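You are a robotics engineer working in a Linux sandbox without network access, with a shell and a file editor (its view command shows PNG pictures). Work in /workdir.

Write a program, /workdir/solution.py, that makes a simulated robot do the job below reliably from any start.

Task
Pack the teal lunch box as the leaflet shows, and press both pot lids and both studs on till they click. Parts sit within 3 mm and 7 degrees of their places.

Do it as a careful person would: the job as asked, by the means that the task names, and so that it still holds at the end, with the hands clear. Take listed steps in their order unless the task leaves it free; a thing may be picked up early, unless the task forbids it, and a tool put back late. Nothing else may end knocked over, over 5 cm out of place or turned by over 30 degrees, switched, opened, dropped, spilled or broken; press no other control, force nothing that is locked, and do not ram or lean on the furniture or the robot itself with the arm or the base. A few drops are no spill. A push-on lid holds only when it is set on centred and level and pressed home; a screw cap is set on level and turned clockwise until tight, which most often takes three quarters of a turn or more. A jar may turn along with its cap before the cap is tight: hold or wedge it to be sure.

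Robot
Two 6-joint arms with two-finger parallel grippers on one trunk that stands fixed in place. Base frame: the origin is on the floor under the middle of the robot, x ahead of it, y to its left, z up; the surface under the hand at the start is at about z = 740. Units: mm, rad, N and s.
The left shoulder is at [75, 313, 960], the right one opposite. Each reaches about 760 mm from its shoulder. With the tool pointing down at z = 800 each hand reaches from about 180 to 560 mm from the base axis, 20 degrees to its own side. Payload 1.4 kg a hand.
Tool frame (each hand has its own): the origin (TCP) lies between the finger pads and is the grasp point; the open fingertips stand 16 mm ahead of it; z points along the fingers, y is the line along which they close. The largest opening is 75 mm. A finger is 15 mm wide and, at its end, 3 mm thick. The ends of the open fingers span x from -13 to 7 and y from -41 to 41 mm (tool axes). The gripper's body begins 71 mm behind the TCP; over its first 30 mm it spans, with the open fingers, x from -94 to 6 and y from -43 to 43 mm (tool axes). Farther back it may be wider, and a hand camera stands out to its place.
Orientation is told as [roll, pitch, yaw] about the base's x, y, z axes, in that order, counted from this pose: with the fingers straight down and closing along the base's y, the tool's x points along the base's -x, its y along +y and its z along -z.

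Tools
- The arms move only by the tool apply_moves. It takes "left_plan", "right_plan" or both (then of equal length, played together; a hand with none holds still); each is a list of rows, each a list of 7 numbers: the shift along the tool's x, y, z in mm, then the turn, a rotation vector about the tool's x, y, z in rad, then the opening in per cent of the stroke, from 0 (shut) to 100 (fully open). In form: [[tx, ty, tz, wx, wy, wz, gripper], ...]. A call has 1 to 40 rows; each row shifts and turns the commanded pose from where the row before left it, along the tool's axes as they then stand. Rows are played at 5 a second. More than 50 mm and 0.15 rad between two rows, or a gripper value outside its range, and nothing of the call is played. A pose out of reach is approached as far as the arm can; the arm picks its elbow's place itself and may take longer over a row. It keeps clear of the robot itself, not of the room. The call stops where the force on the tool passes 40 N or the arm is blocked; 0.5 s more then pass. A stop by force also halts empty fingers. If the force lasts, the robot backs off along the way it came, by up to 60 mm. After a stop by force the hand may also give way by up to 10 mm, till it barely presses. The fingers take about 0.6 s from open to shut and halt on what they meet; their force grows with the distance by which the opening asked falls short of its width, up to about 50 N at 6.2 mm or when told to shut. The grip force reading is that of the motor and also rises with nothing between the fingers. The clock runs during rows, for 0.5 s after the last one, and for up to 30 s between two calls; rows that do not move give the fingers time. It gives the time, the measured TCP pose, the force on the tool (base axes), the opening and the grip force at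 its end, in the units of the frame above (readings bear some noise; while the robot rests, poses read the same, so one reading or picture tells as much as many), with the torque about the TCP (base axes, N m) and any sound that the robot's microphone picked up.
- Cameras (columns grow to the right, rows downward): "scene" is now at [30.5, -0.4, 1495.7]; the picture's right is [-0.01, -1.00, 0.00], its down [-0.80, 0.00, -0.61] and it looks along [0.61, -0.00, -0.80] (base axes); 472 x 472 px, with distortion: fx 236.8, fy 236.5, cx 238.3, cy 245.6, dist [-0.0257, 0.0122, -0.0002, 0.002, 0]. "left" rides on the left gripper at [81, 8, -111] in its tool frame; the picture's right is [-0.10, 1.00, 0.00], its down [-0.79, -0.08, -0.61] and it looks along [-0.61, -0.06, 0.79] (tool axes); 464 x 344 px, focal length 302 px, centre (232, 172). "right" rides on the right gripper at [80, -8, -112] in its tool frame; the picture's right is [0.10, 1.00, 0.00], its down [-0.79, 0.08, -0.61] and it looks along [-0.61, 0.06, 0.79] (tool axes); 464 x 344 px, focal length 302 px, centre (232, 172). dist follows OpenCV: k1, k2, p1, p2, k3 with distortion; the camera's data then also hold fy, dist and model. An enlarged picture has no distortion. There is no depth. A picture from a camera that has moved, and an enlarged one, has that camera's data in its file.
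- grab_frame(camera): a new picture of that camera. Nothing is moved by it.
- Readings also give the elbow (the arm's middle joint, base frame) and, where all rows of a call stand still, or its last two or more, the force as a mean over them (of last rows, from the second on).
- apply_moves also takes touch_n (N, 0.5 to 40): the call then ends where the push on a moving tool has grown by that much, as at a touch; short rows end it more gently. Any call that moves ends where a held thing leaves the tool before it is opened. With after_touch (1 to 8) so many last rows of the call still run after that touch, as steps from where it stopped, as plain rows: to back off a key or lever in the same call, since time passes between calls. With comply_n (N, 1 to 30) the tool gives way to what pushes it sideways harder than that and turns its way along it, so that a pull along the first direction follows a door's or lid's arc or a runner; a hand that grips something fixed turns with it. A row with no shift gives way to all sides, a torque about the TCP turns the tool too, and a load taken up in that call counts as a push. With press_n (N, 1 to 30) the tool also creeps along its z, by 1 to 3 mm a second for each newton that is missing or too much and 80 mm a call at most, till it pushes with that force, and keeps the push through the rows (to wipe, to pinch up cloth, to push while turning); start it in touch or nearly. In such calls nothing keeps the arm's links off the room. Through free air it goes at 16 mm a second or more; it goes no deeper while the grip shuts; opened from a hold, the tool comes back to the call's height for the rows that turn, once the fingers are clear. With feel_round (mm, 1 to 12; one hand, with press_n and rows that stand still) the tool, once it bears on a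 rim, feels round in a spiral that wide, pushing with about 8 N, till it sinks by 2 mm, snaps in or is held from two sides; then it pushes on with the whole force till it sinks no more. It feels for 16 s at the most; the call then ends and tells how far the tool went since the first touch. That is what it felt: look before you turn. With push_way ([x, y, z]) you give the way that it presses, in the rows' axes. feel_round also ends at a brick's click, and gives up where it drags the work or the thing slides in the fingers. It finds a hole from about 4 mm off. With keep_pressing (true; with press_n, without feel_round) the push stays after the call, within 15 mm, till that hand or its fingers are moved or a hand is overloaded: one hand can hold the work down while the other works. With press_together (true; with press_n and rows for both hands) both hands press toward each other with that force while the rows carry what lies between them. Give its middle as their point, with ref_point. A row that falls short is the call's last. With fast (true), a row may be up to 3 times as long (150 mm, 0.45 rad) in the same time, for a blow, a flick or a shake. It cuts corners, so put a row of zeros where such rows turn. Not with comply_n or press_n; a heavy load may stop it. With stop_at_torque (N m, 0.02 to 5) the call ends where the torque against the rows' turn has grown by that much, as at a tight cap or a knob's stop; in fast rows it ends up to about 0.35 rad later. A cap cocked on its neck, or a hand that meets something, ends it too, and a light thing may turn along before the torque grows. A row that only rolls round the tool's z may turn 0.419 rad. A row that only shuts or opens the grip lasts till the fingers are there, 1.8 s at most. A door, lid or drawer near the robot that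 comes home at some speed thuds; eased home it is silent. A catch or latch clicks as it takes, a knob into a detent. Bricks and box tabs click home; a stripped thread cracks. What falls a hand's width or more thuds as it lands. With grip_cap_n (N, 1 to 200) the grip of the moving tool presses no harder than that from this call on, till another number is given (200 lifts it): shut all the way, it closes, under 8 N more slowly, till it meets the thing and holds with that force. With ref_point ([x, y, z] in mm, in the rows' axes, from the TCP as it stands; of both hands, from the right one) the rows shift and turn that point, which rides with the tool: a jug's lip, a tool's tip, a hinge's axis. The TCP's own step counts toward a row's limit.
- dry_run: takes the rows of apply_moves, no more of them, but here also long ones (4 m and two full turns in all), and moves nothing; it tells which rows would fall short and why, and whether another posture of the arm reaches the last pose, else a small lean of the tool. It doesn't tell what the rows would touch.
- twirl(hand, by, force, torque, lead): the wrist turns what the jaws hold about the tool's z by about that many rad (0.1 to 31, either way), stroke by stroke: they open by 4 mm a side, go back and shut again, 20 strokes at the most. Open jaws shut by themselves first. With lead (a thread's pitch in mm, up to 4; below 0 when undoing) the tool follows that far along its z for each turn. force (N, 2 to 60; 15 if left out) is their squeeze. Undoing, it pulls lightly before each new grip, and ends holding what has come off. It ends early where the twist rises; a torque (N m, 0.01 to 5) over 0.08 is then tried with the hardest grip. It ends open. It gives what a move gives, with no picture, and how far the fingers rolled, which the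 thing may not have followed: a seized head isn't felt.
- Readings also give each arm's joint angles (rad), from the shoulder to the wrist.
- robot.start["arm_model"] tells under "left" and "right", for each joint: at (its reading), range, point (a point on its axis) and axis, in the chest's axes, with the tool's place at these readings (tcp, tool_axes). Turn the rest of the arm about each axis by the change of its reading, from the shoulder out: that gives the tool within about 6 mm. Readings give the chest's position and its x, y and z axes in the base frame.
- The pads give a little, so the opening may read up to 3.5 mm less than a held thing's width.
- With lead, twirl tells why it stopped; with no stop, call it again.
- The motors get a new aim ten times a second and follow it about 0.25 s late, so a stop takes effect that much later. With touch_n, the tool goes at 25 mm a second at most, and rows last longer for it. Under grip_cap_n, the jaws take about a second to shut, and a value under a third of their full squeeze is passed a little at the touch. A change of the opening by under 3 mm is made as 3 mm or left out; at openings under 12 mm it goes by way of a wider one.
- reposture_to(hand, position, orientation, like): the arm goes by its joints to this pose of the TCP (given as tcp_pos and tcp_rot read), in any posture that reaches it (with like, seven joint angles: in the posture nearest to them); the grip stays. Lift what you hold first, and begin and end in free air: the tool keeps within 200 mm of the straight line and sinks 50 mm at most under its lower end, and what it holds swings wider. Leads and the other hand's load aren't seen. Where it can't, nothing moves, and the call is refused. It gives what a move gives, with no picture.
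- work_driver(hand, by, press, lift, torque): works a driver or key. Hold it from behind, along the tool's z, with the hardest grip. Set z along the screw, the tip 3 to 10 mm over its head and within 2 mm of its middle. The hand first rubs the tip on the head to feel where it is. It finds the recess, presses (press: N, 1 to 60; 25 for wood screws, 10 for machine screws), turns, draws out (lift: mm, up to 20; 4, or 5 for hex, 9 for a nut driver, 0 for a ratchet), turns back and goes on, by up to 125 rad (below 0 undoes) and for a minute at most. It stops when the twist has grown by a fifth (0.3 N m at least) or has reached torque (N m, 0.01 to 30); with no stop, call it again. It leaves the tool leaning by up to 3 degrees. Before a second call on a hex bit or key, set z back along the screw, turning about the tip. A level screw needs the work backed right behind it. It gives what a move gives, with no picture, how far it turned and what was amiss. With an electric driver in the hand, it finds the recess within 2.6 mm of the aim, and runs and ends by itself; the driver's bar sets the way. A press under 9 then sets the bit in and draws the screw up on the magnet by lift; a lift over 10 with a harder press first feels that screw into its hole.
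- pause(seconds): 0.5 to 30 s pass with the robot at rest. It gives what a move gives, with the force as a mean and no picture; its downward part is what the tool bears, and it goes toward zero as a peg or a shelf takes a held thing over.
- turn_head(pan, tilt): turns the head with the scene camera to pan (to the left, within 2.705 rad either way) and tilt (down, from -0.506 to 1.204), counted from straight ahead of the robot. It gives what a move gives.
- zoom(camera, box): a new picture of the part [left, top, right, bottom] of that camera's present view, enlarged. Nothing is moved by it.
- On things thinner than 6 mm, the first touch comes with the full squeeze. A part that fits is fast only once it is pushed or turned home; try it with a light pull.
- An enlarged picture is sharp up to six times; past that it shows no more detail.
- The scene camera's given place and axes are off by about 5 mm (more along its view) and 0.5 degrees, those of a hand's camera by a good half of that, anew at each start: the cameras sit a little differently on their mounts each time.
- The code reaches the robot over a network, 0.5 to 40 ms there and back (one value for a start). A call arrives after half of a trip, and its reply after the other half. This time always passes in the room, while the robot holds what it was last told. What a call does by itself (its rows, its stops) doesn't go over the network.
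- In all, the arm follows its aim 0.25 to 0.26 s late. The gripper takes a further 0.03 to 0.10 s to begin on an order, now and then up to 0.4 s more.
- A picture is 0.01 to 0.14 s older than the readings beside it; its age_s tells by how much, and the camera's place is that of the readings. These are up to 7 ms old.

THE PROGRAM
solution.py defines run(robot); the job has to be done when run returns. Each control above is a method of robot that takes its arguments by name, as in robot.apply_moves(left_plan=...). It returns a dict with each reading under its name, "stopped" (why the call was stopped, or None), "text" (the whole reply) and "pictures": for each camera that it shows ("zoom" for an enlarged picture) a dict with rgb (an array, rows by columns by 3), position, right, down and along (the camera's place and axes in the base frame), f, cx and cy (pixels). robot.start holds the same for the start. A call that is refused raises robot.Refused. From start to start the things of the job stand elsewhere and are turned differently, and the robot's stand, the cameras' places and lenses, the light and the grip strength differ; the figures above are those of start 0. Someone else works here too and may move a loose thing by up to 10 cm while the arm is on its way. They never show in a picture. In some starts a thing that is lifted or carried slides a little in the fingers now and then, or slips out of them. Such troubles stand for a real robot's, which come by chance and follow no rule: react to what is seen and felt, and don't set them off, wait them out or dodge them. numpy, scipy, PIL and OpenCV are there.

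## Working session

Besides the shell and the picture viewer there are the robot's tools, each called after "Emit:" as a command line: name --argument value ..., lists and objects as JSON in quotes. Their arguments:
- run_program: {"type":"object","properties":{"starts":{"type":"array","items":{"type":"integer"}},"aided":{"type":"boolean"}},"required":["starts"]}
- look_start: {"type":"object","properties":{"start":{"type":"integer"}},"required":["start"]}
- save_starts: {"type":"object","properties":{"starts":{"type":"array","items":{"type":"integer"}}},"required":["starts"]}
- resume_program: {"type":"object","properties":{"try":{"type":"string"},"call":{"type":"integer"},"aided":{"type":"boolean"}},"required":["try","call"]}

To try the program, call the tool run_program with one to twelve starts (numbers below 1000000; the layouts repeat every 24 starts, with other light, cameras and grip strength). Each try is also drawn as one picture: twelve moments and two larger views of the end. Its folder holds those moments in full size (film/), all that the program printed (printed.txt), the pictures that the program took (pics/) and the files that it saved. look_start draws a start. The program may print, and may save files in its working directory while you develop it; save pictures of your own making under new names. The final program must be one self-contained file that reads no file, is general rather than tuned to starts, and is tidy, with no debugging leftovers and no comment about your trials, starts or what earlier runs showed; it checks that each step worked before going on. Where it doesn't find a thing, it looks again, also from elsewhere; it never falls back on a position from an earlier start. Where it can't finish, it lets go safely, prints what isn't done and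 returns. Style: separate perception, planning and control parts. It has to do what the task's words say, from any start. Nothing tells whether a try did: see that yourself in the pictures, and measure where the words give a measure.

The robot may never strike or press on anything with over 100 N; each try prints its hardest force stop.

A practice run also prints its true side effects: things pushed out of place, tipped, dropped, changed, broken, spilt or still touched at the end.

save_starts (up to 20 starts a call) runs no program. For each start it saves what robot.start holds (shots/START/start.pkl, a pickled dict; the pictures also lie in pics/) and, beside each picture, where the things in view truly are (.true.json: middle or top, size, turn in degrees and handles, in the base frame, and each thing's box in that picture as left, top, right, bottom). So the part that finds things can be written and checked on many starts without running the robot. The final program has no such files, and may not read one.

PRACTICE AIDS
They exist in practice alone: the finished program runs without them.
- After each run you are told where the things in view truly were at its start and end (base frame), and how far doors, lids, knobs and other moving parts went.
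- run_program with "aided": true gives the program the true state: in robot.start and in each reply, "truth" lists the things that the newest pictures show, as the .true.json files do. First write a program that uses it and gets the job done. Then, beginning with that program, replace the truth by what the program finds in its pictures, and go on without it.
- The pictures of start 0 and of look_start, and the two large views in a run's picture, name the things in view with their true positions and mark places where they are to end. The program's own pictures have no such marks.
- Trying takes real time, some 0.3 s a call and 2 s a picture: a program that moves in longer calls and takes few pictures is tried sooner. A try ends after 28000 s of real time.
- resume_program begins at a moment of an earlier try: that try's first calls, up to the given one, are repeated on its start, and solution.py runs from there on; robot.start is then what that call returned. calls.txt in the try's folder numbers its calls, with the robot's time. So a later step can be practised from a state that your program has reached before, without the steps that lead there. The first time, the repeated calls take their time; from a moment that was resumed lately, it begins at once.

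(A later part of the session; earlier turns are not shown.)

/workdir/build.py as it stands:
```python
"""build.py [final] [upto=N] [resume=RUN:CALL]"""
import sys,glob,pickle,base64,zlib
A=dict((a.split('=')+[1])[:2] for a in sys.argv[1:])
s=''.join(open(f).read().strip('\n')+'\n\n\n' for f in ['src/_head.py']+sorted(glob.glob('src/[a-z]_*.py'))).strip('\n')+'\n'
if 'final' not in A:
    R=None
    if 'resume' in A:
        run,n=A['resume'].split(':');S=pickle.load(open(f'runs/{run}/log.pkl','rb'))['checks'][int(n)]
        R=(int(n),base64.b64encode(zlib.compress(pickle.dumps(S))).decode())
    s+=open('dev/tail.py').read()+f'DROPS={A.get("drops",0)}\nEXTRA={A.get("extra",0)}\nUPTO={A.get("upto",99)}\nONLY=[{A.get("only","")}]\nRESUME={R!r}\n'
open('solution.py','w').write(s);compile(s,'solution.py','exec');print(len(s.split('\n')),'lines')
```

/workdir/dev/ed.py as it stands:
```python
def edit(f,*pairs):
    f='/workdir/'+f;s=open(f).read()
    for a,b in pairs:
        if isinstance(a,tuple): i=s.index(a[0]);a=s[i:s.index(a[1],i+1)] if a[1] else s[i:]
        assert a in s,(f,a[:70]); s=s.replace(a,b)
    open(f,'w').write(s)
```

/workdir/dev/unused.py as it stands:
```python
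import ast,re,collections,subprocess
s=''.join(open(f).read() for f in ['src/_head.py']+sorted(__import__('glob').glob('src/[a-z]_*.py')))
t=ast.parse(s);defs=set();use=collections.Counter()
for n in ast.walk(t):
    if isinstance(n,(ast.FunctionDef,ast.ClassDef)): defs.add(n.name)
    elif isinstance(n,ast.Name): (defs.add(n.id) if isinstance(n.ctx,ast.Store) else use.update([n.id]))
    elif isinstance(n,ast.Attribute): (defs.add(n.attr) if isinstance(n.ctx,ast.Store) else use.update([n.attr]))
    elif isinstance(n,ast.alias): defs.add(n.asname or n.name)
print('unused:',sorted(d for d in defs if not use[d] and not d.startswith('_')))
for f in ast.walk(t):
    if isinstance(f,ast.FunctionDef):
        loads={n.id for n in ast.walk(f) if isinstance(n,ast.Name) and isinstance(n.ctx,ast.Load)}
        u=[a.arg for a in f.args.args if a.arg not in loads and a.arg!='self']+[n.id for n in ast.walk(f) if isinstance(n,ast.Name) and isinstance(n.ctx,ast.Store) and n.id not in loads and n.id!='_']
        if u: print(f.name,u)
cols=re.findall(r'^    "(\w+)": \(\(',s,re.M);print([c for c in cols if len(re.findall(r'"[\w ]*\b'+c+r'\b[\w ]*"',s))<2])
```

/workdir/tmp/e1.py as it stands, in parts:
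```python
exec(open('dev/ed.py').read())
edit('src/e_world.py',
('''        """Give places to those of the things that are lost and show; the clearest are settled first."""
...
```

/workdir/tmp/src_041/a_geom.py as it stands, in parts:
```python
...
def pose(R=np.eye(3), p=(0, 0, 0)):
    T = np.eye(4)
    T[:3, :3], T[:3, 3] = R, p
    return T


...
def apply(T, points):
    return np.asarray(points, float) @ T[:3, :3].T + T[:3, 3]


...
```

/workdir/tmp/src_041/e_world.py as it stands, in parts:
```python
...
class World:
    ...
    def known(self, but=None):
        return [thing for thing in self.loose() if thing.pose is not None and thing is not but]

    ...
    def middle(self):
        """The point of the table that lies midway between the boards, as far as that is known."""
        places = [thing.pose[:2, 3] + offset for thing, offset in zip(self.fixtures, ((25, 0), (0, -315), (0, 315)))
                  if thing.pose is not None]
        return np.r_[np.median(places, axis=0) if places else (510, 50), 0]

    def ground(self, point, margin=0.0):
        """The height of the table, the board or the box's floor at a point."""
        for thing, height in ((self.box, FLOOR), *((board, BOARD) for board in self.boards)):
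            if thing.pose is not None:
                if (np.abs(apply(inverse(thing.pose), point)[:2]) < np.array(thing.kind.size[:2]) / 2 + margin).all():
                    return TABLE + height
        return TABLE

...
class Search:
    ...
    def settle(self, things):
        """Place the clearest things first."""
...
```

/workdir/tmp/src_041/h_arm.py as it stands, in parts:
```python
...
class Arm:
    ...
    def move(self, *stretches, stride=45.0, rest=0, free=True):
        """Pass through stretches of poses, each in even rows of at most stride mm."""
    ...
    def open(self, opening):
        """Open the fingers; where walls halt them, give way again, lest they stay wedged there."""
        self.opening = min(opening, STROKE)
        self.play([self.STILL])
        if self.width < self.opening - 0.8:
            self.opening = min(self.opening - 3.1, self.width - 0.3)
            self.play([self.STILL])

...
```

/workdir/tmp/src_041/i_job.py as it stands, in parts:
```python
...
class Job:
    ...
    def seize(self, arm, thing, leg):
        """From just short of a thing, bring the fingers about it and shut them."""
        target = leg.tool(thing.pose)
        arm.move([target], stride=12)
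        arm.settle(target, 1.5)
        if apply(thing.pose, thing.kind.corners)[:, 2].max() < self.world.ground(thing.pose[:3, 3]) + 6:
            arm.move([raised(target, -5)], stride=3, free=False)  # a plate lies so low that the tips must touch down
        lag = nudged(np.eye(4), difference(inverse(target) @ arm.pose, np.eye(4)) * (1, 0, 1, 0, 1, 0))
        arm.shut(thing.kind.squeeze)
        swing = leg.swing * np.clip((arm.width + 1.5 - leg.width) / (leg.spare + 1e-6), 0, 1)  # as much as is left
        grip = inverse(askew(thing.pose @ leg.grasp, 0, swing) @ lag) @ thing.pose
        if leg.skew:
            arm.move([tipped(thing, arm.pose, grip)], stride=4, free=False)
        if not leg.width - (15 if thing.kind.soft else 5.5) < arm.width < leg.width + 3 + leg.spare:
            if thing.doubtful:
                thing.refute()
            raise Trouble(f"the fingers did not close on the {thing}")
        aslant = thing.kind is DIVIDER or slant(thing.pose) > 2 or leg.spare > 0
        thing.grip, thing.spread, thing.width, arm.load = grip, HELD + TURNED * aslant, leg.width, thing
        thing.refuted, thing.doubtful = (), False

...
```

View /workdir/tmp/a.png

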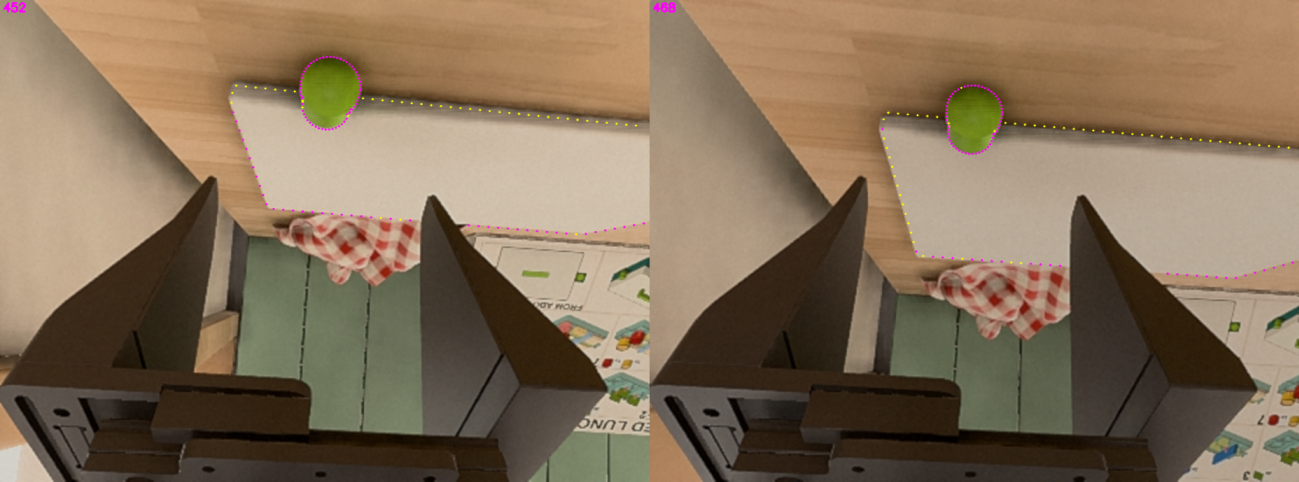

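```bash
cd /workdir; python3 - <<'E'
exec(open('dev/ed.py').read())
edit('src/i_job.py',
('''        arm.move([target], stride=12)
        arm.settle(target, 1.5)
        if apply(thing.pose, thing.kind.corners)[:, 2].max() < self.world.ground(thing.pose[:3, 3]) + 6:
''','''        top = apply(thing.pose, thing.kind.corners)[:, 2].max() - self.world.ground(thing.pose[:3, 3])
        arm.move([target], stride=12 if top > 25 else 5)  # about a low thing the tips come close to the ground
        arm.settle(target, 1.5)
        if top < 6:
'''))
edit('src/e_world.py',('''midway between the boards, as far as that is known."""''','''midway between the boards; till they are seen, one straight ahead."""'''),('else (510, 50), 0]','else (500, 0), 0]'))
E
awk 'length>120' src/*.py; cat src/_head.py; cat src/g_plan.py
```

```text
import contextlib
import itertools
from dataclasses import dataclass, field, replace
from functools import cache, cached_property
from typing import NamedTuple

import cv2
import numpy as np
from scipy.linalg import block_diag
from scipy.ndimage import distance_transform_edt, gaussian_filter1d, grey_erosion, maximum_filter1d
from scipy.spatial import ConvexHull
from scipy.spatial.transform import Rotation




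# ----------------------------------------------------------------------------------------------
# Planning: grasps, stopovers, routes and viewpoints
# ----------------------------------------------------------------------------------------------

OPEN_TO_TAKE, OPEN_TO_RETAKE, OPEN_TO_LEAVE = 8.0, 2.5, 1.0  # the least room for the fingers beyond the thing's width
PASSING, BACK_OFF = 12.0, 100.0  # when a thing changes hands: the same room, and how far a hand draws back


def finger_points():
    """Points through both fingers: x, y beyond the opening, z, the side, and how far out in the finger (0 to 1)."""
    points = []
    for z in (16, 13, 10, 6, 2, -2, -6, -10, -15, -21, -28, -35, -42, -50):
        x0, x1, y0, y1 = (np.interp(-z, -FINGER[:, 0], column) for column in FINGER.T[1:])
        for x in np.linspace(x0, x1, 2 + int((x1 - x0) / (4.5 if z > -20 else 12))):
            points += [(x, side * (y0 + out * (y1 - y0)), z, side, out) for out in (0, 0.5, 1) for side in (-1, 1)]
    return np.float32(points)


FINGER_POINTS = finger_points()
BODY_POINTS = np.vstack([surface_points(PALM, 22), surface_points(CAMERA, 22), WRIST], dtype=np.float32)


def swept_fingers(widths, openings):
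    """For each grip, points through the room that the fingers sweep from the opening to the width."""
    widths, openings = np.float32(widths)[:, None], np.float32(openings)[:, None]
    points = np.tile(FINGER_POINTS[:, :3], (len(widths), 1, 1))
    points[..., 1] += FINGER_POINTS[:, 3] * (widths + FINGER_POINTS[:, 4] * (openings - widths)) / 2
    return points


HAND_POINTS = np.vstack([swept_fingers([0], [STROKE])[0], BODY_POINTS])


def carried(poses, points):
    """The points in each of the poses."""
    poses = np.float32(poses)
    return points @ poses[:, :3, :3].transpose(0, 2, 1) + poses[:, None, :3, 3]


def crowding(terrain, tools, widths, spare):
    """A cost for tool poses that grows as the hand comes near anything, and is infinite if it touches."""
    swept = swept_fingers(widths, np.minimum(widths + spare, STROKE))
    tight, near, wide = terrain.clearance(carried(tools, swept), (0, 1, 2))
    body, = terrain.clearance(carried(tools, BODY_POINTS))
    cost = 0.12 * np.clip(4 - tight, 0, 5) + 1.2 * (near < -0.3) + 0.4 * (wide < -0.3)
    cost += 0.04 * np.clip(20 - body, 0, 20) + 2.0 * (wide < -20) * (spare > OPEN_TO_LEAVE)
    return np.where((tight > -0.3) & (body > 4), cost, np.inf)


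@dataclass(eq=False)
class Grasps:
    """Ways to hold a kind of thing, as the tool's poses in its axes; its symmetries give the rest."""
    poses: np.ndarray
    widths: np.ndarray
    costs: np.ndarray


def pinch_offsets(half):
    """Where the pads may bear on a face that reaches so far from its middle."""
    if half < 12:
        offsets = [0, max(8.5 - half, half - 5), max(10 - half, half - 5), max(half - 3.5, 0)]
    else:
        offsets = [0, half - 5, half - 10, half - 15] + ([12, 40] if half > 60 else [])
    return {way * offset for offset in offsets for way in (-1, 1)}


@cache
def grasps_of(kind):
    halves, axes, found = np.array(kind.size) / 2, np.eye(3), []
    tip = np.array([(x, 0, z - PINCH) for z, *xs in FINGER[:5, :3] for x in xs])
    for closing in {2: (0, 1, 2), 4: (0, 2), ROUND: (0,)}[kind.sides]:
        across = [k for k in range(3) if k != closing]
        offsets = [pinch_offsets(halves[k]) if kind.sides != ROUND or k == 2 else {0.0} for k in across]
        for angle in np.radians(np.arange(0, 360, 7.5)) if kind.size[closing] < STROKE - 6 else ():
            along = np.cos(angle) * axes[across[0]] + np.sin(angle) * axes[across[1]]
            R = np.array([np.cross(axes[closing], along), axes[closing], along]).T
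            for pinch in np.array(list(itertools.product(*offsets))) @ axes[across]:
                margins = np.maximum(halves - np.abs(pinch), 0)[across]
                bite = (halves - ((pinch + tip @ R.T) * np.sign(pinch)).min(axis=0))[across].min()
                if (pinch * along).max() < 0.01 and bite > 1.3 and (np.count_nonzero(pinch) < 2 or margins.min() > 9
                                                                    or halves.max() > 60):
                    depth = min(margins.min(), 14) + 16 - PINCH
                    edge_on = kind.size[closing] < 6  # the camera cannot tell how a plate sits if held by its faces
                    found.append((pose(R, pinch) @ shift(0, 0, -PINCH), kind.size[closing],
                                  0.07 * (21 - depth) + 4.0 * edge_on))
    poses, widths, costs = map(np.array, zip(*found))
    opened = swept_fingers(widths + 10, widths + 10)[:, ::3]
    hand = np.concatenate([opened, np.tile(BODY_POINTS, (len(widths), 1, 1))], axis=1)
    points, free = carried(poses, hand), np.ones(len(poses), bool)
    for solid, _ in kind.solids:
        low, high = solid.corners.min(axis=0) - 1, solid.corners.max(axis=0) + 1
        free &= ~((points > low) & (points < high)).all(axis=2).any(axis=1)
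    return Grasps(poses[free], widths[free], costs[free])


def held(thing):
    """The one grasp in which a thing is held."""
    return Grasps(inverse(thing.grip)[None], np.array([thing.width]), np.zeros(1))


def askew(tools, skew, swing):
    """Tool poses turned about the pads for more reach, so that these meet a thing's faces at an angle.

    Skew tips the pads, and the thing will tip to meet them; swing turns them about the upright.
    """
    pads = tools @ shift(0, 0, PINCH) @ spin(EX, skew)
    pads[..., :3, :3] = turn(EZ * np.radians(swing)) @ pads[..., :3, :3]
    return pads @ shift(0, 0, -PINCH)


def tipped(thing, tool, grip):
    """The tool shifted so that a thing in skewed pads can tip over its foot to meet them."""
    pinch = apply(tool, PINCH * EZ)
    foot = np.r_[pinch[:2], apply(thing.pose, thing.kind.corners)[:, 2].min()]
    return shift(*(foot - apply(tool @ grip @ inverse(thing.pose), foot)) * (1, 1, 0)) @ tool


def room_between(width, tools, widths):
    """The room left between a hand at an opening and the other hand, in each of its poses in the first one's axes."""
    tips = carried(tools, swept_fingers(widths, widths + PASSING + 2)[:, ::2])
    body, room = carried(tools, BODY_POINTS), np.full(len(tools), np.inf)
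    pieces = [np.vstack(pair) for pair in zip(fingers(width), fingers(width + PASSING))]
    for piece, margin in [(piece, 0) for piece in pieces] + [(piece, 12) for piece in (PALM, CAMERA, WRIST)]:
        solid = Solid(piece)
        room = np.min([room, solid.distance(tips).min(axis=1) - margin, solid.distance(body).min(axis=1) - 12], axis=0)
    return room


def leaning_tools(outward):
    """Turns of the tool, and their leans in degrees, in which it points down and that way."""
    leans, yaws = np.mgrid[0:51:5, 0:360:15].reshape(2, -1)
    return np.array([spin(np.cross(outward, EZ), lean) @ spin(EZ, yaw) @ pose(DOWN)
                     for lean, yaw in zip(leans, yaws)]), leans


def descent(worth, tolls, starts):
    """On a grid, the cheapest path from any of the starts, with tolls on the way, to a cell worth stopping in."""
    steps = np.linalg.norm(np.mgrid[-1:2, -1:2], axis=0) * 0.3
    for _ in range(100):
        worth = np.minimum(worth, grey_erosion(worth, structure=-steps) + tolls + 0.1)
    path = [min(map(tuple, starts), key=lambda cell: worth[cell])]
    while True:
        row, column = path[-1]
        near = worth[row - 1:row + 2, column - 1:column + 2] + steps
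        if not near.min() < worth[row, column]:
        path.append(tuple(np.add(np.unravel_index(near.argmin(), (3, 3)), (row - 1, column - 1))))


def strain(mount, tools, middle):
    """A cost for tool poses that grows with the lean, the weight's lever and nearness to the arm's limits."""
    cost, down = np.full(len(tools), np.inf), np.flatnonzero(tools[:, 2, 2] < -np.cos(np.radians(62)))
    tools = tools[down]
    ease = np.minimum(mount.ease(tools), mount.ease(raised(tools, 70)) + 0.4)
    arm = np.linalg.norm((tools[:, :2, 3] + PINCH * tools[:, :2, 2] - middle[:2]), axis=1)
    lean = np.arccos(np.clip(-tools[:, 2, 2], 0, 1))
    cost[down] = np.where(ease > 0, 1.5 * (1 - np.minimum(ease, 1)) ** 2 + 0.8 * lean ** 2 + 0.025 * arm, np.inf)
    return cost


@dataclass(eq=False)
class Leg:
    """One carry: the hand, its pose in the thing's axes, and whether it goes right to the goal."""
    hand: str
    grasp: np.ndarray
    width: float
    cost: float
    direct: bool = False
    skew: float = 0.0
    swing: float = 0.0
    offer: np.ndarray = None  # the pose of the other tool, if that hands the thing over

    @property
    def spare(self):
        return 0.4 * abs(self.skew) + 0.6 * abs(self.swing)

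    def tool(self, T):
        """Where the tool takes the thing in that pose."""
        return askew(T @ self.grasp, self.skew, self.swing)


class Planner:
    LEG_COST, HANDOVER_COST, FAILURE_COST = 3.0, 9.0, 1.5
    SLANTS = sorted(itertools.product(range(-24, 25, 4), (0,)), key=np.linalg.norm) + [
        (skew, swing * way) for swing in (10, 20, 28, 34, 40) for skew in (0, 4, -4, 8, -8, 14, -14) for way in (-1, 1)]
    OFFERS = np.array([pose(R) for R in Rotation.random(3000, random_state=0).as_matrix()])
    COLUMNS = [cylinder(80, (TABLE, 1250), centre=(60, y)) for y in (-300, 300)]  # the arms' bases
    BOUNDS = [block((-60, 166), both(1700), (TABLE, 918)), block((775, 900), both(1700), (TABLE, 1100))]  # robot, wall
    CLEARANCE = 20.0  # under the hand and its load on the way

    def __init__(self, world, mounts):
        self.world, self.mounts = world, mounts
        self.failures, self.failed_handovers = [], 0  # failures: the tool's poses in which taking or putting went wrong

    def terrain(self, but=None, columns=True):
        return self.world.terrain(but, [COUNTER + self.world.middle, *self.BOUNDS, *self.COLUMNS * columns])

    def rate(self, kind, T, terrain, spare, grasps=None, hands=HANDS, slant=(0, 0)):
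        """For a thing in a pose: the cost of each grasp, by hand, symmetry and grasp."""
        grasps = grasps or grasps_of(kind)
        tools = askew(((T @ kind.symmetries)[:, None] @ grasps.poses).reshape(-1, 4, 4), *slant)
        costs = np.array([strain(self.mounts[hand], tools, T[:3, 3]) for hand in hands])
        for failure in self.failures:
            unlike = np.sum(((tools - failure)[:, :3] / (0.4, 0.4, 0.4, 20)) ** 2, axis=(1, 2))
            costs += self.FAILURE_COST * np.exp(-unlike)
        widths, useful = np.tile(grasps.widths, len(kind.symmetries)), np.flatnonzero(np.isfinite(costs).any(axis=0))
        for part in np.array_split(useful, 1 + len(useful) // 300):
            costs[:, part] += crowding(terrain, tools[part], widths[part], spare)
        return costs.reshape(len(hands), len(kind.symmetries), -1)

    def first_leg(self, thing, goal):
        """The first carry of the cheapest way to the goal, with changes of grip on the table or in the air; or None."""
        leg = self.first_leg_with(OPEN_TO_TAKE, thing, goal)
        if leg is None or leg.cost > 2 * self.LEG_COST:
            tight = self.first_leg_with(OPEN_TO_RETAKE, thing, goal)
            if leg is None or (tight is not None and tight.cost + self.LEG_COST < leg.cost):
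                leg = tight
        return leg or self.first_leg_with(0.0, thing, goal)  # a finger's tapered back may brush a neighbour

    def first_leg_with(self, spare, thing, goal):
        kind, terrain, grasps = thing.kind, self.terrain(but=thing), grasps_of(thing.kind)
        direct, slants, taking = self.rate(kind, goal, terrain, OPEN_TO_LEAVE).min(axis=1), [], []
        for skew, swing in self.SLANTS:
            size, toll = abs(skew) + abs(swing), 0.15 * abs(skew) + 0.4 * abs(swing)
            if not taking or (np.min(taking, axis=(0, 2)) + direct.clip(0, 10)).min() > 2.0 + 0.1 * size + toll:
                costs = self.rate(kind, thing.pose, terrain, spare + 0.4 * size, slant=(skew, swing))
                taking.append(costs + grasps.costs * (1 + size / 3) + toll)
                slants.append((skew, swing))
        taking = np.array(taking)
        start = taking.min(axis=(0, 2))
        total = start + direct
        if total.min() > start.min() + self.LEG_COST + 1:
            onward = self.ways_on(thing, terrain, direct)[0]
            total = start + onward
            for hand, grasp in np.array(np.unravel_index(start.argsort(axis=None)[:40], start.shape)).T:
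                passed = self.handover(HANDS[hand], thing, grasps.poses[grasp], grasps.widths[grasp], onward,
                                       total.min() - start[hand, grasp] if np.isfinite(start[hand, grasp]) else 0)
                if passed is not None:
                    total[hand, grasp] = start[hand, grasp] + passed.cost
        if not np.isfinite(total.min()):
            return None
        hand, grasp = np.unravel_index(total.argmin(), total.shape)
        slant, symmetry = np.unravel_index(taking[:, hand, :, grasp].argmin(), (len(slants), len(kind.symmetries)))
        return Leg(HANDS[hand], kind.symmetries[symmetry] @ grasps.poses[grasp], grasps.widths[grasp], total.min(),
                   total.min() >= (start + direct)[hand, grasp], *slants[slant])

    def ways_on(self, thing, terrain, direct):
        """The cost of the rest of the way, with up to two stopovers: by hand and grasp, and from each stopover."""
        poses, costs = self.stopovers(thing, terrain)
        flat = costs.reshape(len(poses), direct.size)
        taking = flat + np.tile(grasps_of(thing.kind).costs, len(HANDS)) + self.LEG_COST
        onward = direct.ravel()
        for _ in range(2):
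            rest = (taking + onward).min(axis=1)
            onward = np.minimum(onward, (flat + rest[:, None]).min(axis=0, initial=np.inf))
        return onward.reshape(direct.shape), rest

    def change_of_grip(self, hand, thing, goal):
        """The best way on for a held thing: a free spot to put it on, and a handover if that is better. Or None."""
        terrain = self.terrain()
        onward, rest = self.ways_on(thing, terrain, self.rate(thing.kind, goal, terrain, OPEN_TO_LEAVE).min(axis=1))
        poses, costs = self.stopovers(thing, terrain, held(thing), [hand])
        costs = costs.ravel() + np.minimum(rest, 100)
        best = costs.min(initial=np.inf)
        return (poses[costs.argmin()] if np.isfinite(best) else None,
                self.handover(hand, thing, inverse(thing.grip), thing.width, onward, best))

    def handover(self, hand, thing, grasp, width, onward, limit):
        """The best leg that begins with the other hand taking a thing from this one, if it costs under the limit."""
        taker, kind, grasps, best = 1 - HANDS.index(hand), thing.kind, grasps_of(thing.kind), None
        tools = (inverse(grasp) @ kind.symmetries)[:, None] @ grasps.poses
        toll = self.HANDOVER_COST + self.LEG_COST * self.failed_handovers
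        costs = np.where(tools[..., 2, 2] < -0.15, toll + grasps.costs + onward[taker], np.inf)
        order = np.array(np.unravel_index(costs.argsort(axis=None), costs.shape))[:, :(costs < limit).sum()]
        for symmetries, picks in np.array_split(order[:, :1200], 8, axis=1) if thing.may_tip else ():
            if len(picks) and costs[symmetries[0], picks[0]] < limit:
                room = room_between(width, tools[symmetries, picks], grasps.widths[picks])
                rated = np.where(room > 2.5, costs[symmetries, picks] + 0.1 * np.clip(10 - room, 0, 10) ** 2, np.inf)
                for k in rated.argsort()[:8]:
                    if rated[k] < limit and (offer := self.offer(hand, tools[symmetries[k], picks[k]])) is not None:
                        best, limit = Leg(HANDS[taker], kind.symmetries[symmetries[k]] @ grasps.poses[picks[k]],
                                          grasps.widths[picks[k]], rated[k], offer=offer), rated[k]
        return best

    def offer(self, hand, other):
        """A pose of a tool in free air for which the other tool can be at that pose from it; or None."""
        giving = shift(400, 0, 970) @ self.OFFERS
        worth = np.full(len(giving), np.inf)
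        for name, tools in zip((hand, HANDS[1 - HANDS.index(hand)]), (giving, giving @ other)):
            mount, inward = self.mounts[name], tools[:, 1, 2] * (-1 if name == "left" else 1)
            worth = np.min([worth, mount.ease(tools), mount.ease(tools @ shift(0, 0, -BACK_OFF)), 3 * (inward - 0.4),
                            3 * (0.45 - tools[:, 2, 2])], axis=0)
        return giving[worth.argmax()] if worth.max() > 0.3 else None

    def stopovers(self, thing, terrain, grasps=None, hands=HANDS):
        """Poses on free spots of the table, and the cost of each grasp there by hand."""
        kind, grasps, poses, costs = thing.kind, grasps or grasps_of(thing.kind), [], []
        spots, bare = self.free_spots(terrain, kind.radius), Terrain()
        for rest in kind.rests if thing.may_tip else kind.rests[:1]:
            tools = (rest @ kind.symmetries)[:, None] @ grasps.poses
            symmetry, grasp = np.nonzero(tools[..., 2, 2] < -np.cos(np.radians(58)))
            tools, rest = tools[symmetry, grasp], kind.standing(rest, TABLE)
            tight = crowding(bare, shift(450, 0, rest[2, 3]) @ tools, grasps.widths[grasp], OPEN_TO_TAKE)
            tools, grasp, tight = (a[np.isfinite(tight)] for a in (tools, grasp, tight))
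            upright_round = kind.sides == ROUND and abs(rest[2, 2]) > 0.5
            for spot, yaw in itertools.product(spots, range(0, 1 if upright_round else 360, 30)):
                T = shift(*spot, 0) @ spin(EZ, yaw)
                placed, cost = raised(T @ tools, rest[2, 3]), np.full((len(hands), len(grasps.costs)), np.inf)
                for row, hand in zip(cost, hands):
                    each = strain(self.mounts[hand], placed, T[:3, 3]) + tight + 0.15 / kind.steadiness(rest)
                    useful = np.flatnonzero(np.isfinite(each))
                    blocked = terrain.clearance(carried(placed[useful], BODY_POINTS[::3]))[0] < 12
                    np.minimum.at(row, grasp[useful[~blocked]], each[useful[~blocked]])
                poses.append(T @ rest)
                costs.append(cost)
        return poses, np.float32(costs).reshape(len(poses), len(hands), len(grasps.costs))

    def free_spots(self, terrain, radius):
        """Up to three places on the bare table, apart from each other, with the most room about them."""
        room = cv2.distanceTransform(np.uint8(terrain.maps[-1] < TABLE + 1), cv2.DIST_L2, 3)
        grid = [np.array([x, y]) for x in range(250, 420, 10) for y in np.arange(-380, 381, 10) + self.world.middle[1]]
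        spots = []

        def worth(spot):
            space = room[tuple(np.int32(spot - Terrain.CORNER))] - radius
            return min(space, 50) - 0.04 * abs(spot[1]) - 0.05 * abs(spot[0] - 330) if space > 8 else -np.inf

        for spot in sorted(grid, key=worth, reverse=True):
            if len(spots) < 3 and worth(spot) > -np.inf and all(np.linalg.norm(spot - s) > 110 for s in spots):
                spots.append(spot)
        return spots

    def put_down(self, hand, thing, goal):
        """The goal in that turn among a held thing's symmetries which suits the hand best, or None."""
        costs = self.rate(thing.kind, goal, self.terrain(), OPEN_TO_LEAVE, held(thing), [hand]).ravel()
        return goal @ thing.kind.symmetries[costs.argmin()] if np.isfinite(costs.min()) else None

    def anyhow(self, thing):
        """The pose in which a held thing meets a free spot of the table when the tool points down."""
        spot = next(iter(self.free_spots(self.terrain(), thing.kind.radius)), (300, self.world.middle[1]))
        T = shift(*spot, TABLE + 17) @ pose(DOWN) @ thing.grip
        return max(T, thing.kind.standing(T, TABLE), key=lambda T: T[2, 3])

    def towing(self, thing):
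        """How to draw a flat thing nearer with the shut fingers on its top: a hand and its poses on the way, if any."""
        T, terrain, cell = thing.pose, self.terrain(but=thing), 4
        (thickness, width, length), along = sorted(thing.kind.size), T[:3, np.argmax(thing.kind.size)]
        hand, level = HANDS[int(T[1, 3] < 0)], self.world.ground(T[:3, 3])
        mount, corners = self.mounts[hand], apply(T, thing.kind.corners)
        if corners[:, 2].max() > level + 25 or thickness > 16:
            return hand, []
        places = np.moveaxis(np.mgrid[:Terrain.SHAPE[0]:cell, :Terrain.SHAPE[1]:cell], 0, -1) + Terrain.CORNER
        free = np.abs(terrain.maps[0, ::cell, ::cell] - level) < 1
        free &= (places[..., 0] < 755) & (np.abs(places[..., 1] - self.world.middle[1]) < 520)
        lack = np.maximum(width / 2 + 12 - cell * distance_transform_edt(free), 0)
        reach = np.maximum(np.linalg.norm(places - mount.kinematics.base[:2], axis=2), 540)
        heads = T[:3, 3] + np.outer((-1, 1), along) * (length - 0.8 * width) / 2 * (length > 2 * width)
        starts = np.int32((heads[:, :2] - Terrain.CORNER) / cell + 0.5)
        path = descent(reach + 3 * lack, 0.005 * lack ** 2 + 1000 * (lack > 16), starts)
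        path = gaussian_filter1d(places[tuple(path.T)], 3.0, axis=0, mode="nearest")
        path = np.c_[path, np.full(len(path), level + thickness)][::3]
        turns, leans = leaning_tools(unit((path.mean(axis=0) - mount.kinematics.base) * (1, 1, 0)))
        tools = np.array([shift(*point) @ turns @ shift(0, 0, -FINGER[0, 0]) for point in path])
        flat = tools.reshape(-1, 4, 4)
        tips, body = (terrain.clearance(carried(flat, points), (k,))[0]
                      for points, k in ((swept_fingers([0], [0])[0], 0), (BODY_POINTS, -1)))
        ease = np.minimum(mount.ease(flat), mount.ease(raised(flat, 40)) + 0.2)
        counts = np.cumprod(((ease > 0.2) & (tips > -2) & (body > 6)).reshape(len(path), -1), axis=0).sum(axis=0)
        best = (counts - leans / 20 + np.minimum(body, 20).reshape(len(path), -1).min(axis=0) / 100).argmax()
        return hand, tools[:counts[best], best]

    def opening(self, tool, width, thing, least):
        """The widest useful opening of the fingers about a thing that keeps them off its neighbours."""
        openings = np.minimum(width + np.array([22, 18, 14, 11, 8, 6, 4]).clip(least), STROKE)
        swept = carried(np.tile(tool, (len(openings), 1, 1)), swept_fingers(np.full(len(openings), width), openings))
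        tight, near = self.terrain(but=thing).clearance(swept, (0, 1))
        free = np.flatnonzero(near > min(tight[-1], 1.0) - 1.0)
        return openings[free[0] if len(free) else -1]

    def route(self, hand, start, goal, load=None):
        """Stretches of poses that lead low but clear from start to above the goal: up, over by the joints, down."""
        mount, terrain = self.mounts[hand], self.terrain(columns=False)
        points = HAND_POINTS
        if load is not None:
            points = np.vstack([points, np.float32(apply(load.grip, load.kind.skin))])

        def lifts(poses):
            return np.maximum(self.CLEARANCE - terrain.clearance(carried(poses, points))[0], 0)

        first, last = (within_reach(mount, raised(T, lift)) for T, lift in zip((start, goal), lifts([start, goal])))
        a, b, best = mount.joints(first), mount.joints(last), None
        shares = np.linspace(0, 1, 3 + int(np.abs(b - a).max() / 0.03))
        for bulge in (0, 0.3, 0.6, 1.0):
            inward = bulge * (HOME - (a + b) / 2) * (0, 1, 1, 1, 1, 0)
            poses = np.array([mount.tool(a + (b - a) * s + 4 * s * (1 - s) * inward) for s in shares])
            poses = poses if load is None else kept_level(mount, poses, shares)
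            needed = maximum_filter1d(lifts(poses), 5)
            poses[:, 2, 3] += arch(shares, needed)
            worth = min(mount.ease(poses).min(), -0.1) - needed.max() / 1000 - bulge / 20
            if best is None or worth > best[0]:
                best = worth, poses
            if worth > -0.2:
                break
        return [[best[1][0]], list(best[1]), [last]]

    def lookouts(self):
        """Points to look at in order to see the whole table."""
        return [np.array([x, self.world.middle[1] + y, TABLE]) for y in (420, 140, -140, -420) for x in (250, 430, 610)]

    def viewpoint(self, hand, point, distance, roll, across):
        """A free tool pose from which the hand's camera looks at a point, best square to a direction; or None."""
        mount, poses, costs = self.mounts[hand], [], []
        for yaw, lean, farther in itertools.product(range(-180, 180, 15), range(-45, 46, 15), (1, 1.25, 1.5)):
            T = spin(EZ, yaw) @ spin(EY, -lean) @ pose(DOWN)
            sight = unit(T[:3, :3] @ (-0.45, 0, 0.89))
            poses.append(pose(T[:3, :3], point - distance * farther * sight - T[:3, :3] @ mount.eye[:3, 3]))
            costs.append(abs(lean) / 50 + 3 * farther + 9 * abs(sight @ across))
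        poses = np.array(poses)
        clearance, = self.terrain().clearance(carried(poses, HAND_POINTS))
        eyes = carried(poses, mount.eye[None, :3, 3])[:, 0]
        costs = costs + np.abs(mount.kinematics.joints(poses)[:, 5] - roll)
        costs[(mount.ease(poses) < 0.4) | (clearance < 55) | (eyes[:, 0] < min(point[0], 200))] = np.inf
        return poses[costs.argmin()] if np.isfinite(costs.min()) else None


def within_reach(mount, T):
    """T, drawn a little towards the arm's base if it is too far for the arm."""
    inward = unit((mount.kinematics.base - T[:3, 3]) * (1, 1, 0))
    return next((near for step in range(0, 25, 3) if mount.ease(near := shift(*inward * step) @ T) > -0.1), T)


def arch(xs, heights):
    """The lowest line over the heights that never dips."""
    points = np.c_[np.r_[xs, xs[0], xs[-1]], np.r_[heights, -1, -1]]
    top = np.sort([k for k in ConvexHull(points).vertices if k < len(xs)])
    return np.interp(xs, xs[top], heights[top])


def kept_level(mount, poses, shares):
    """The poses turned so that a load tips no more on the way than it must, if the arm can follow that."""
    level = poses.copy()
    for T, share in zip(level, shares):
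        up = unit((1 - share) * poses[0, 2, :3] + share * poses[-1, 2, :3])
        T[:3, :3] = turn_onto(T[:3, :3] @ up, EZ) @ T[:3, :3]
    return level if mount.ease(level).min() > min(mount.ease(poses).min(), 0.1) - 0.1 else poses
```

```bash
cd /workdir; python3 build.py final; cp -r src tmp/src_044; cp solution.py tmp/solution_044.py; head -32 solution.py; python3 dev/unused.py; awk 'length>120' solution.py | wc -l; grep -n -i -E "truth|pickle|open\(['\"]|trial|start [0-9]|run [0-9]|layout|debug|TODO|aided" solution.py; grep -n "print(" solution.py; python3 -c "
import solution; print(solution.run)"; md5sum solution.py
```

```text
2637 lines
import contextlib
import itertools
from dataclasses import dataclass, field, replace
from functools import cache, cached_property
from typing import NamedTuple

import cv2
import numpy as np
from scipy.linalg import block_diag
from scipy.ndimage import distance_transform_edt, gaussian_filter1d, grey_erosion, maximum_filter1d
from scipy.spatial import ConvexHull
from scipy.spatial.transform import Rotation


# ----------------------------------------------------------------------------------------------
# Geometry
# ----------------------------------------------------------------------------------------------

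EX, EY, EZ = np.eye(3)
DOWN = np.diag([-1.0, 1.0, -1.0])  # tool axes with the fingers down, closing along the base's y


def unit(v):
    return np.asarray(v, float) / (np.linalg.norm(v, axis=-1, keepdims=True) + 1e-12)


def turn(vector):
    return cv2.Rodrigues(np.asarray(vector, float))[0]


def turn_vector(R):
    return Rotation.from_matrix(R).as_rotvec()
unused: []
[]
0
2218:                print(f"Trying again: {trouble}")
2636:        print("Not done:", ", ".join(str(seat) for seat in LEAFLET if seat not in job.done))
<function run at 0x7f7efed06340>
640269fa9c2a7289aae2f91dc48c18da  solution.py
```

```bash
cd /workdir; python3 - <<'E'
s=open('src/_head.py').read()
doc='''"""Packs the teal lunch box as its leaflet shows, then puts on the pot lids, the clear lid and the studs.

Perception fits the outlines of the parts to the pictures of the head and the hands, and learns the arms' errors
from them. Planning chooses grasps, changes of grip and routes over a height map of what was found. Control fills
the leaflet's seats in order, checks each by sight or by its click, and looks anew after any mishap.
"""

'''
open('src/_head.py','w').write(doc+s)
E
python3 build.py final; cp src/_head.py tmp/src_044/; cp solution.py tmp/solution_044.py; head -10 solution.py; python3 -c "import solution"; rm -rf __pycache__; md5sum solution.py
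```

```text
2644 lines
"""Packs the teal lunch box as its leaflet shows, then puts on the pot lids, the clear lid and the studs.

Perception fits the outlines of the parts to the pictures of the head and the hands, and learns the arms' errors
from them. Planning chooses grasps, changes of grip and routes over a height map of what was found. Control fills
the leaflet's seats in order, checks each by sight or by its click, and looks anew after any mishap.
"""

import contextlib
import itertools
from dataclasses import dataclass, field, replace
6d6e41a4d56df1da6a2aa40086310b7f  solution.py
```

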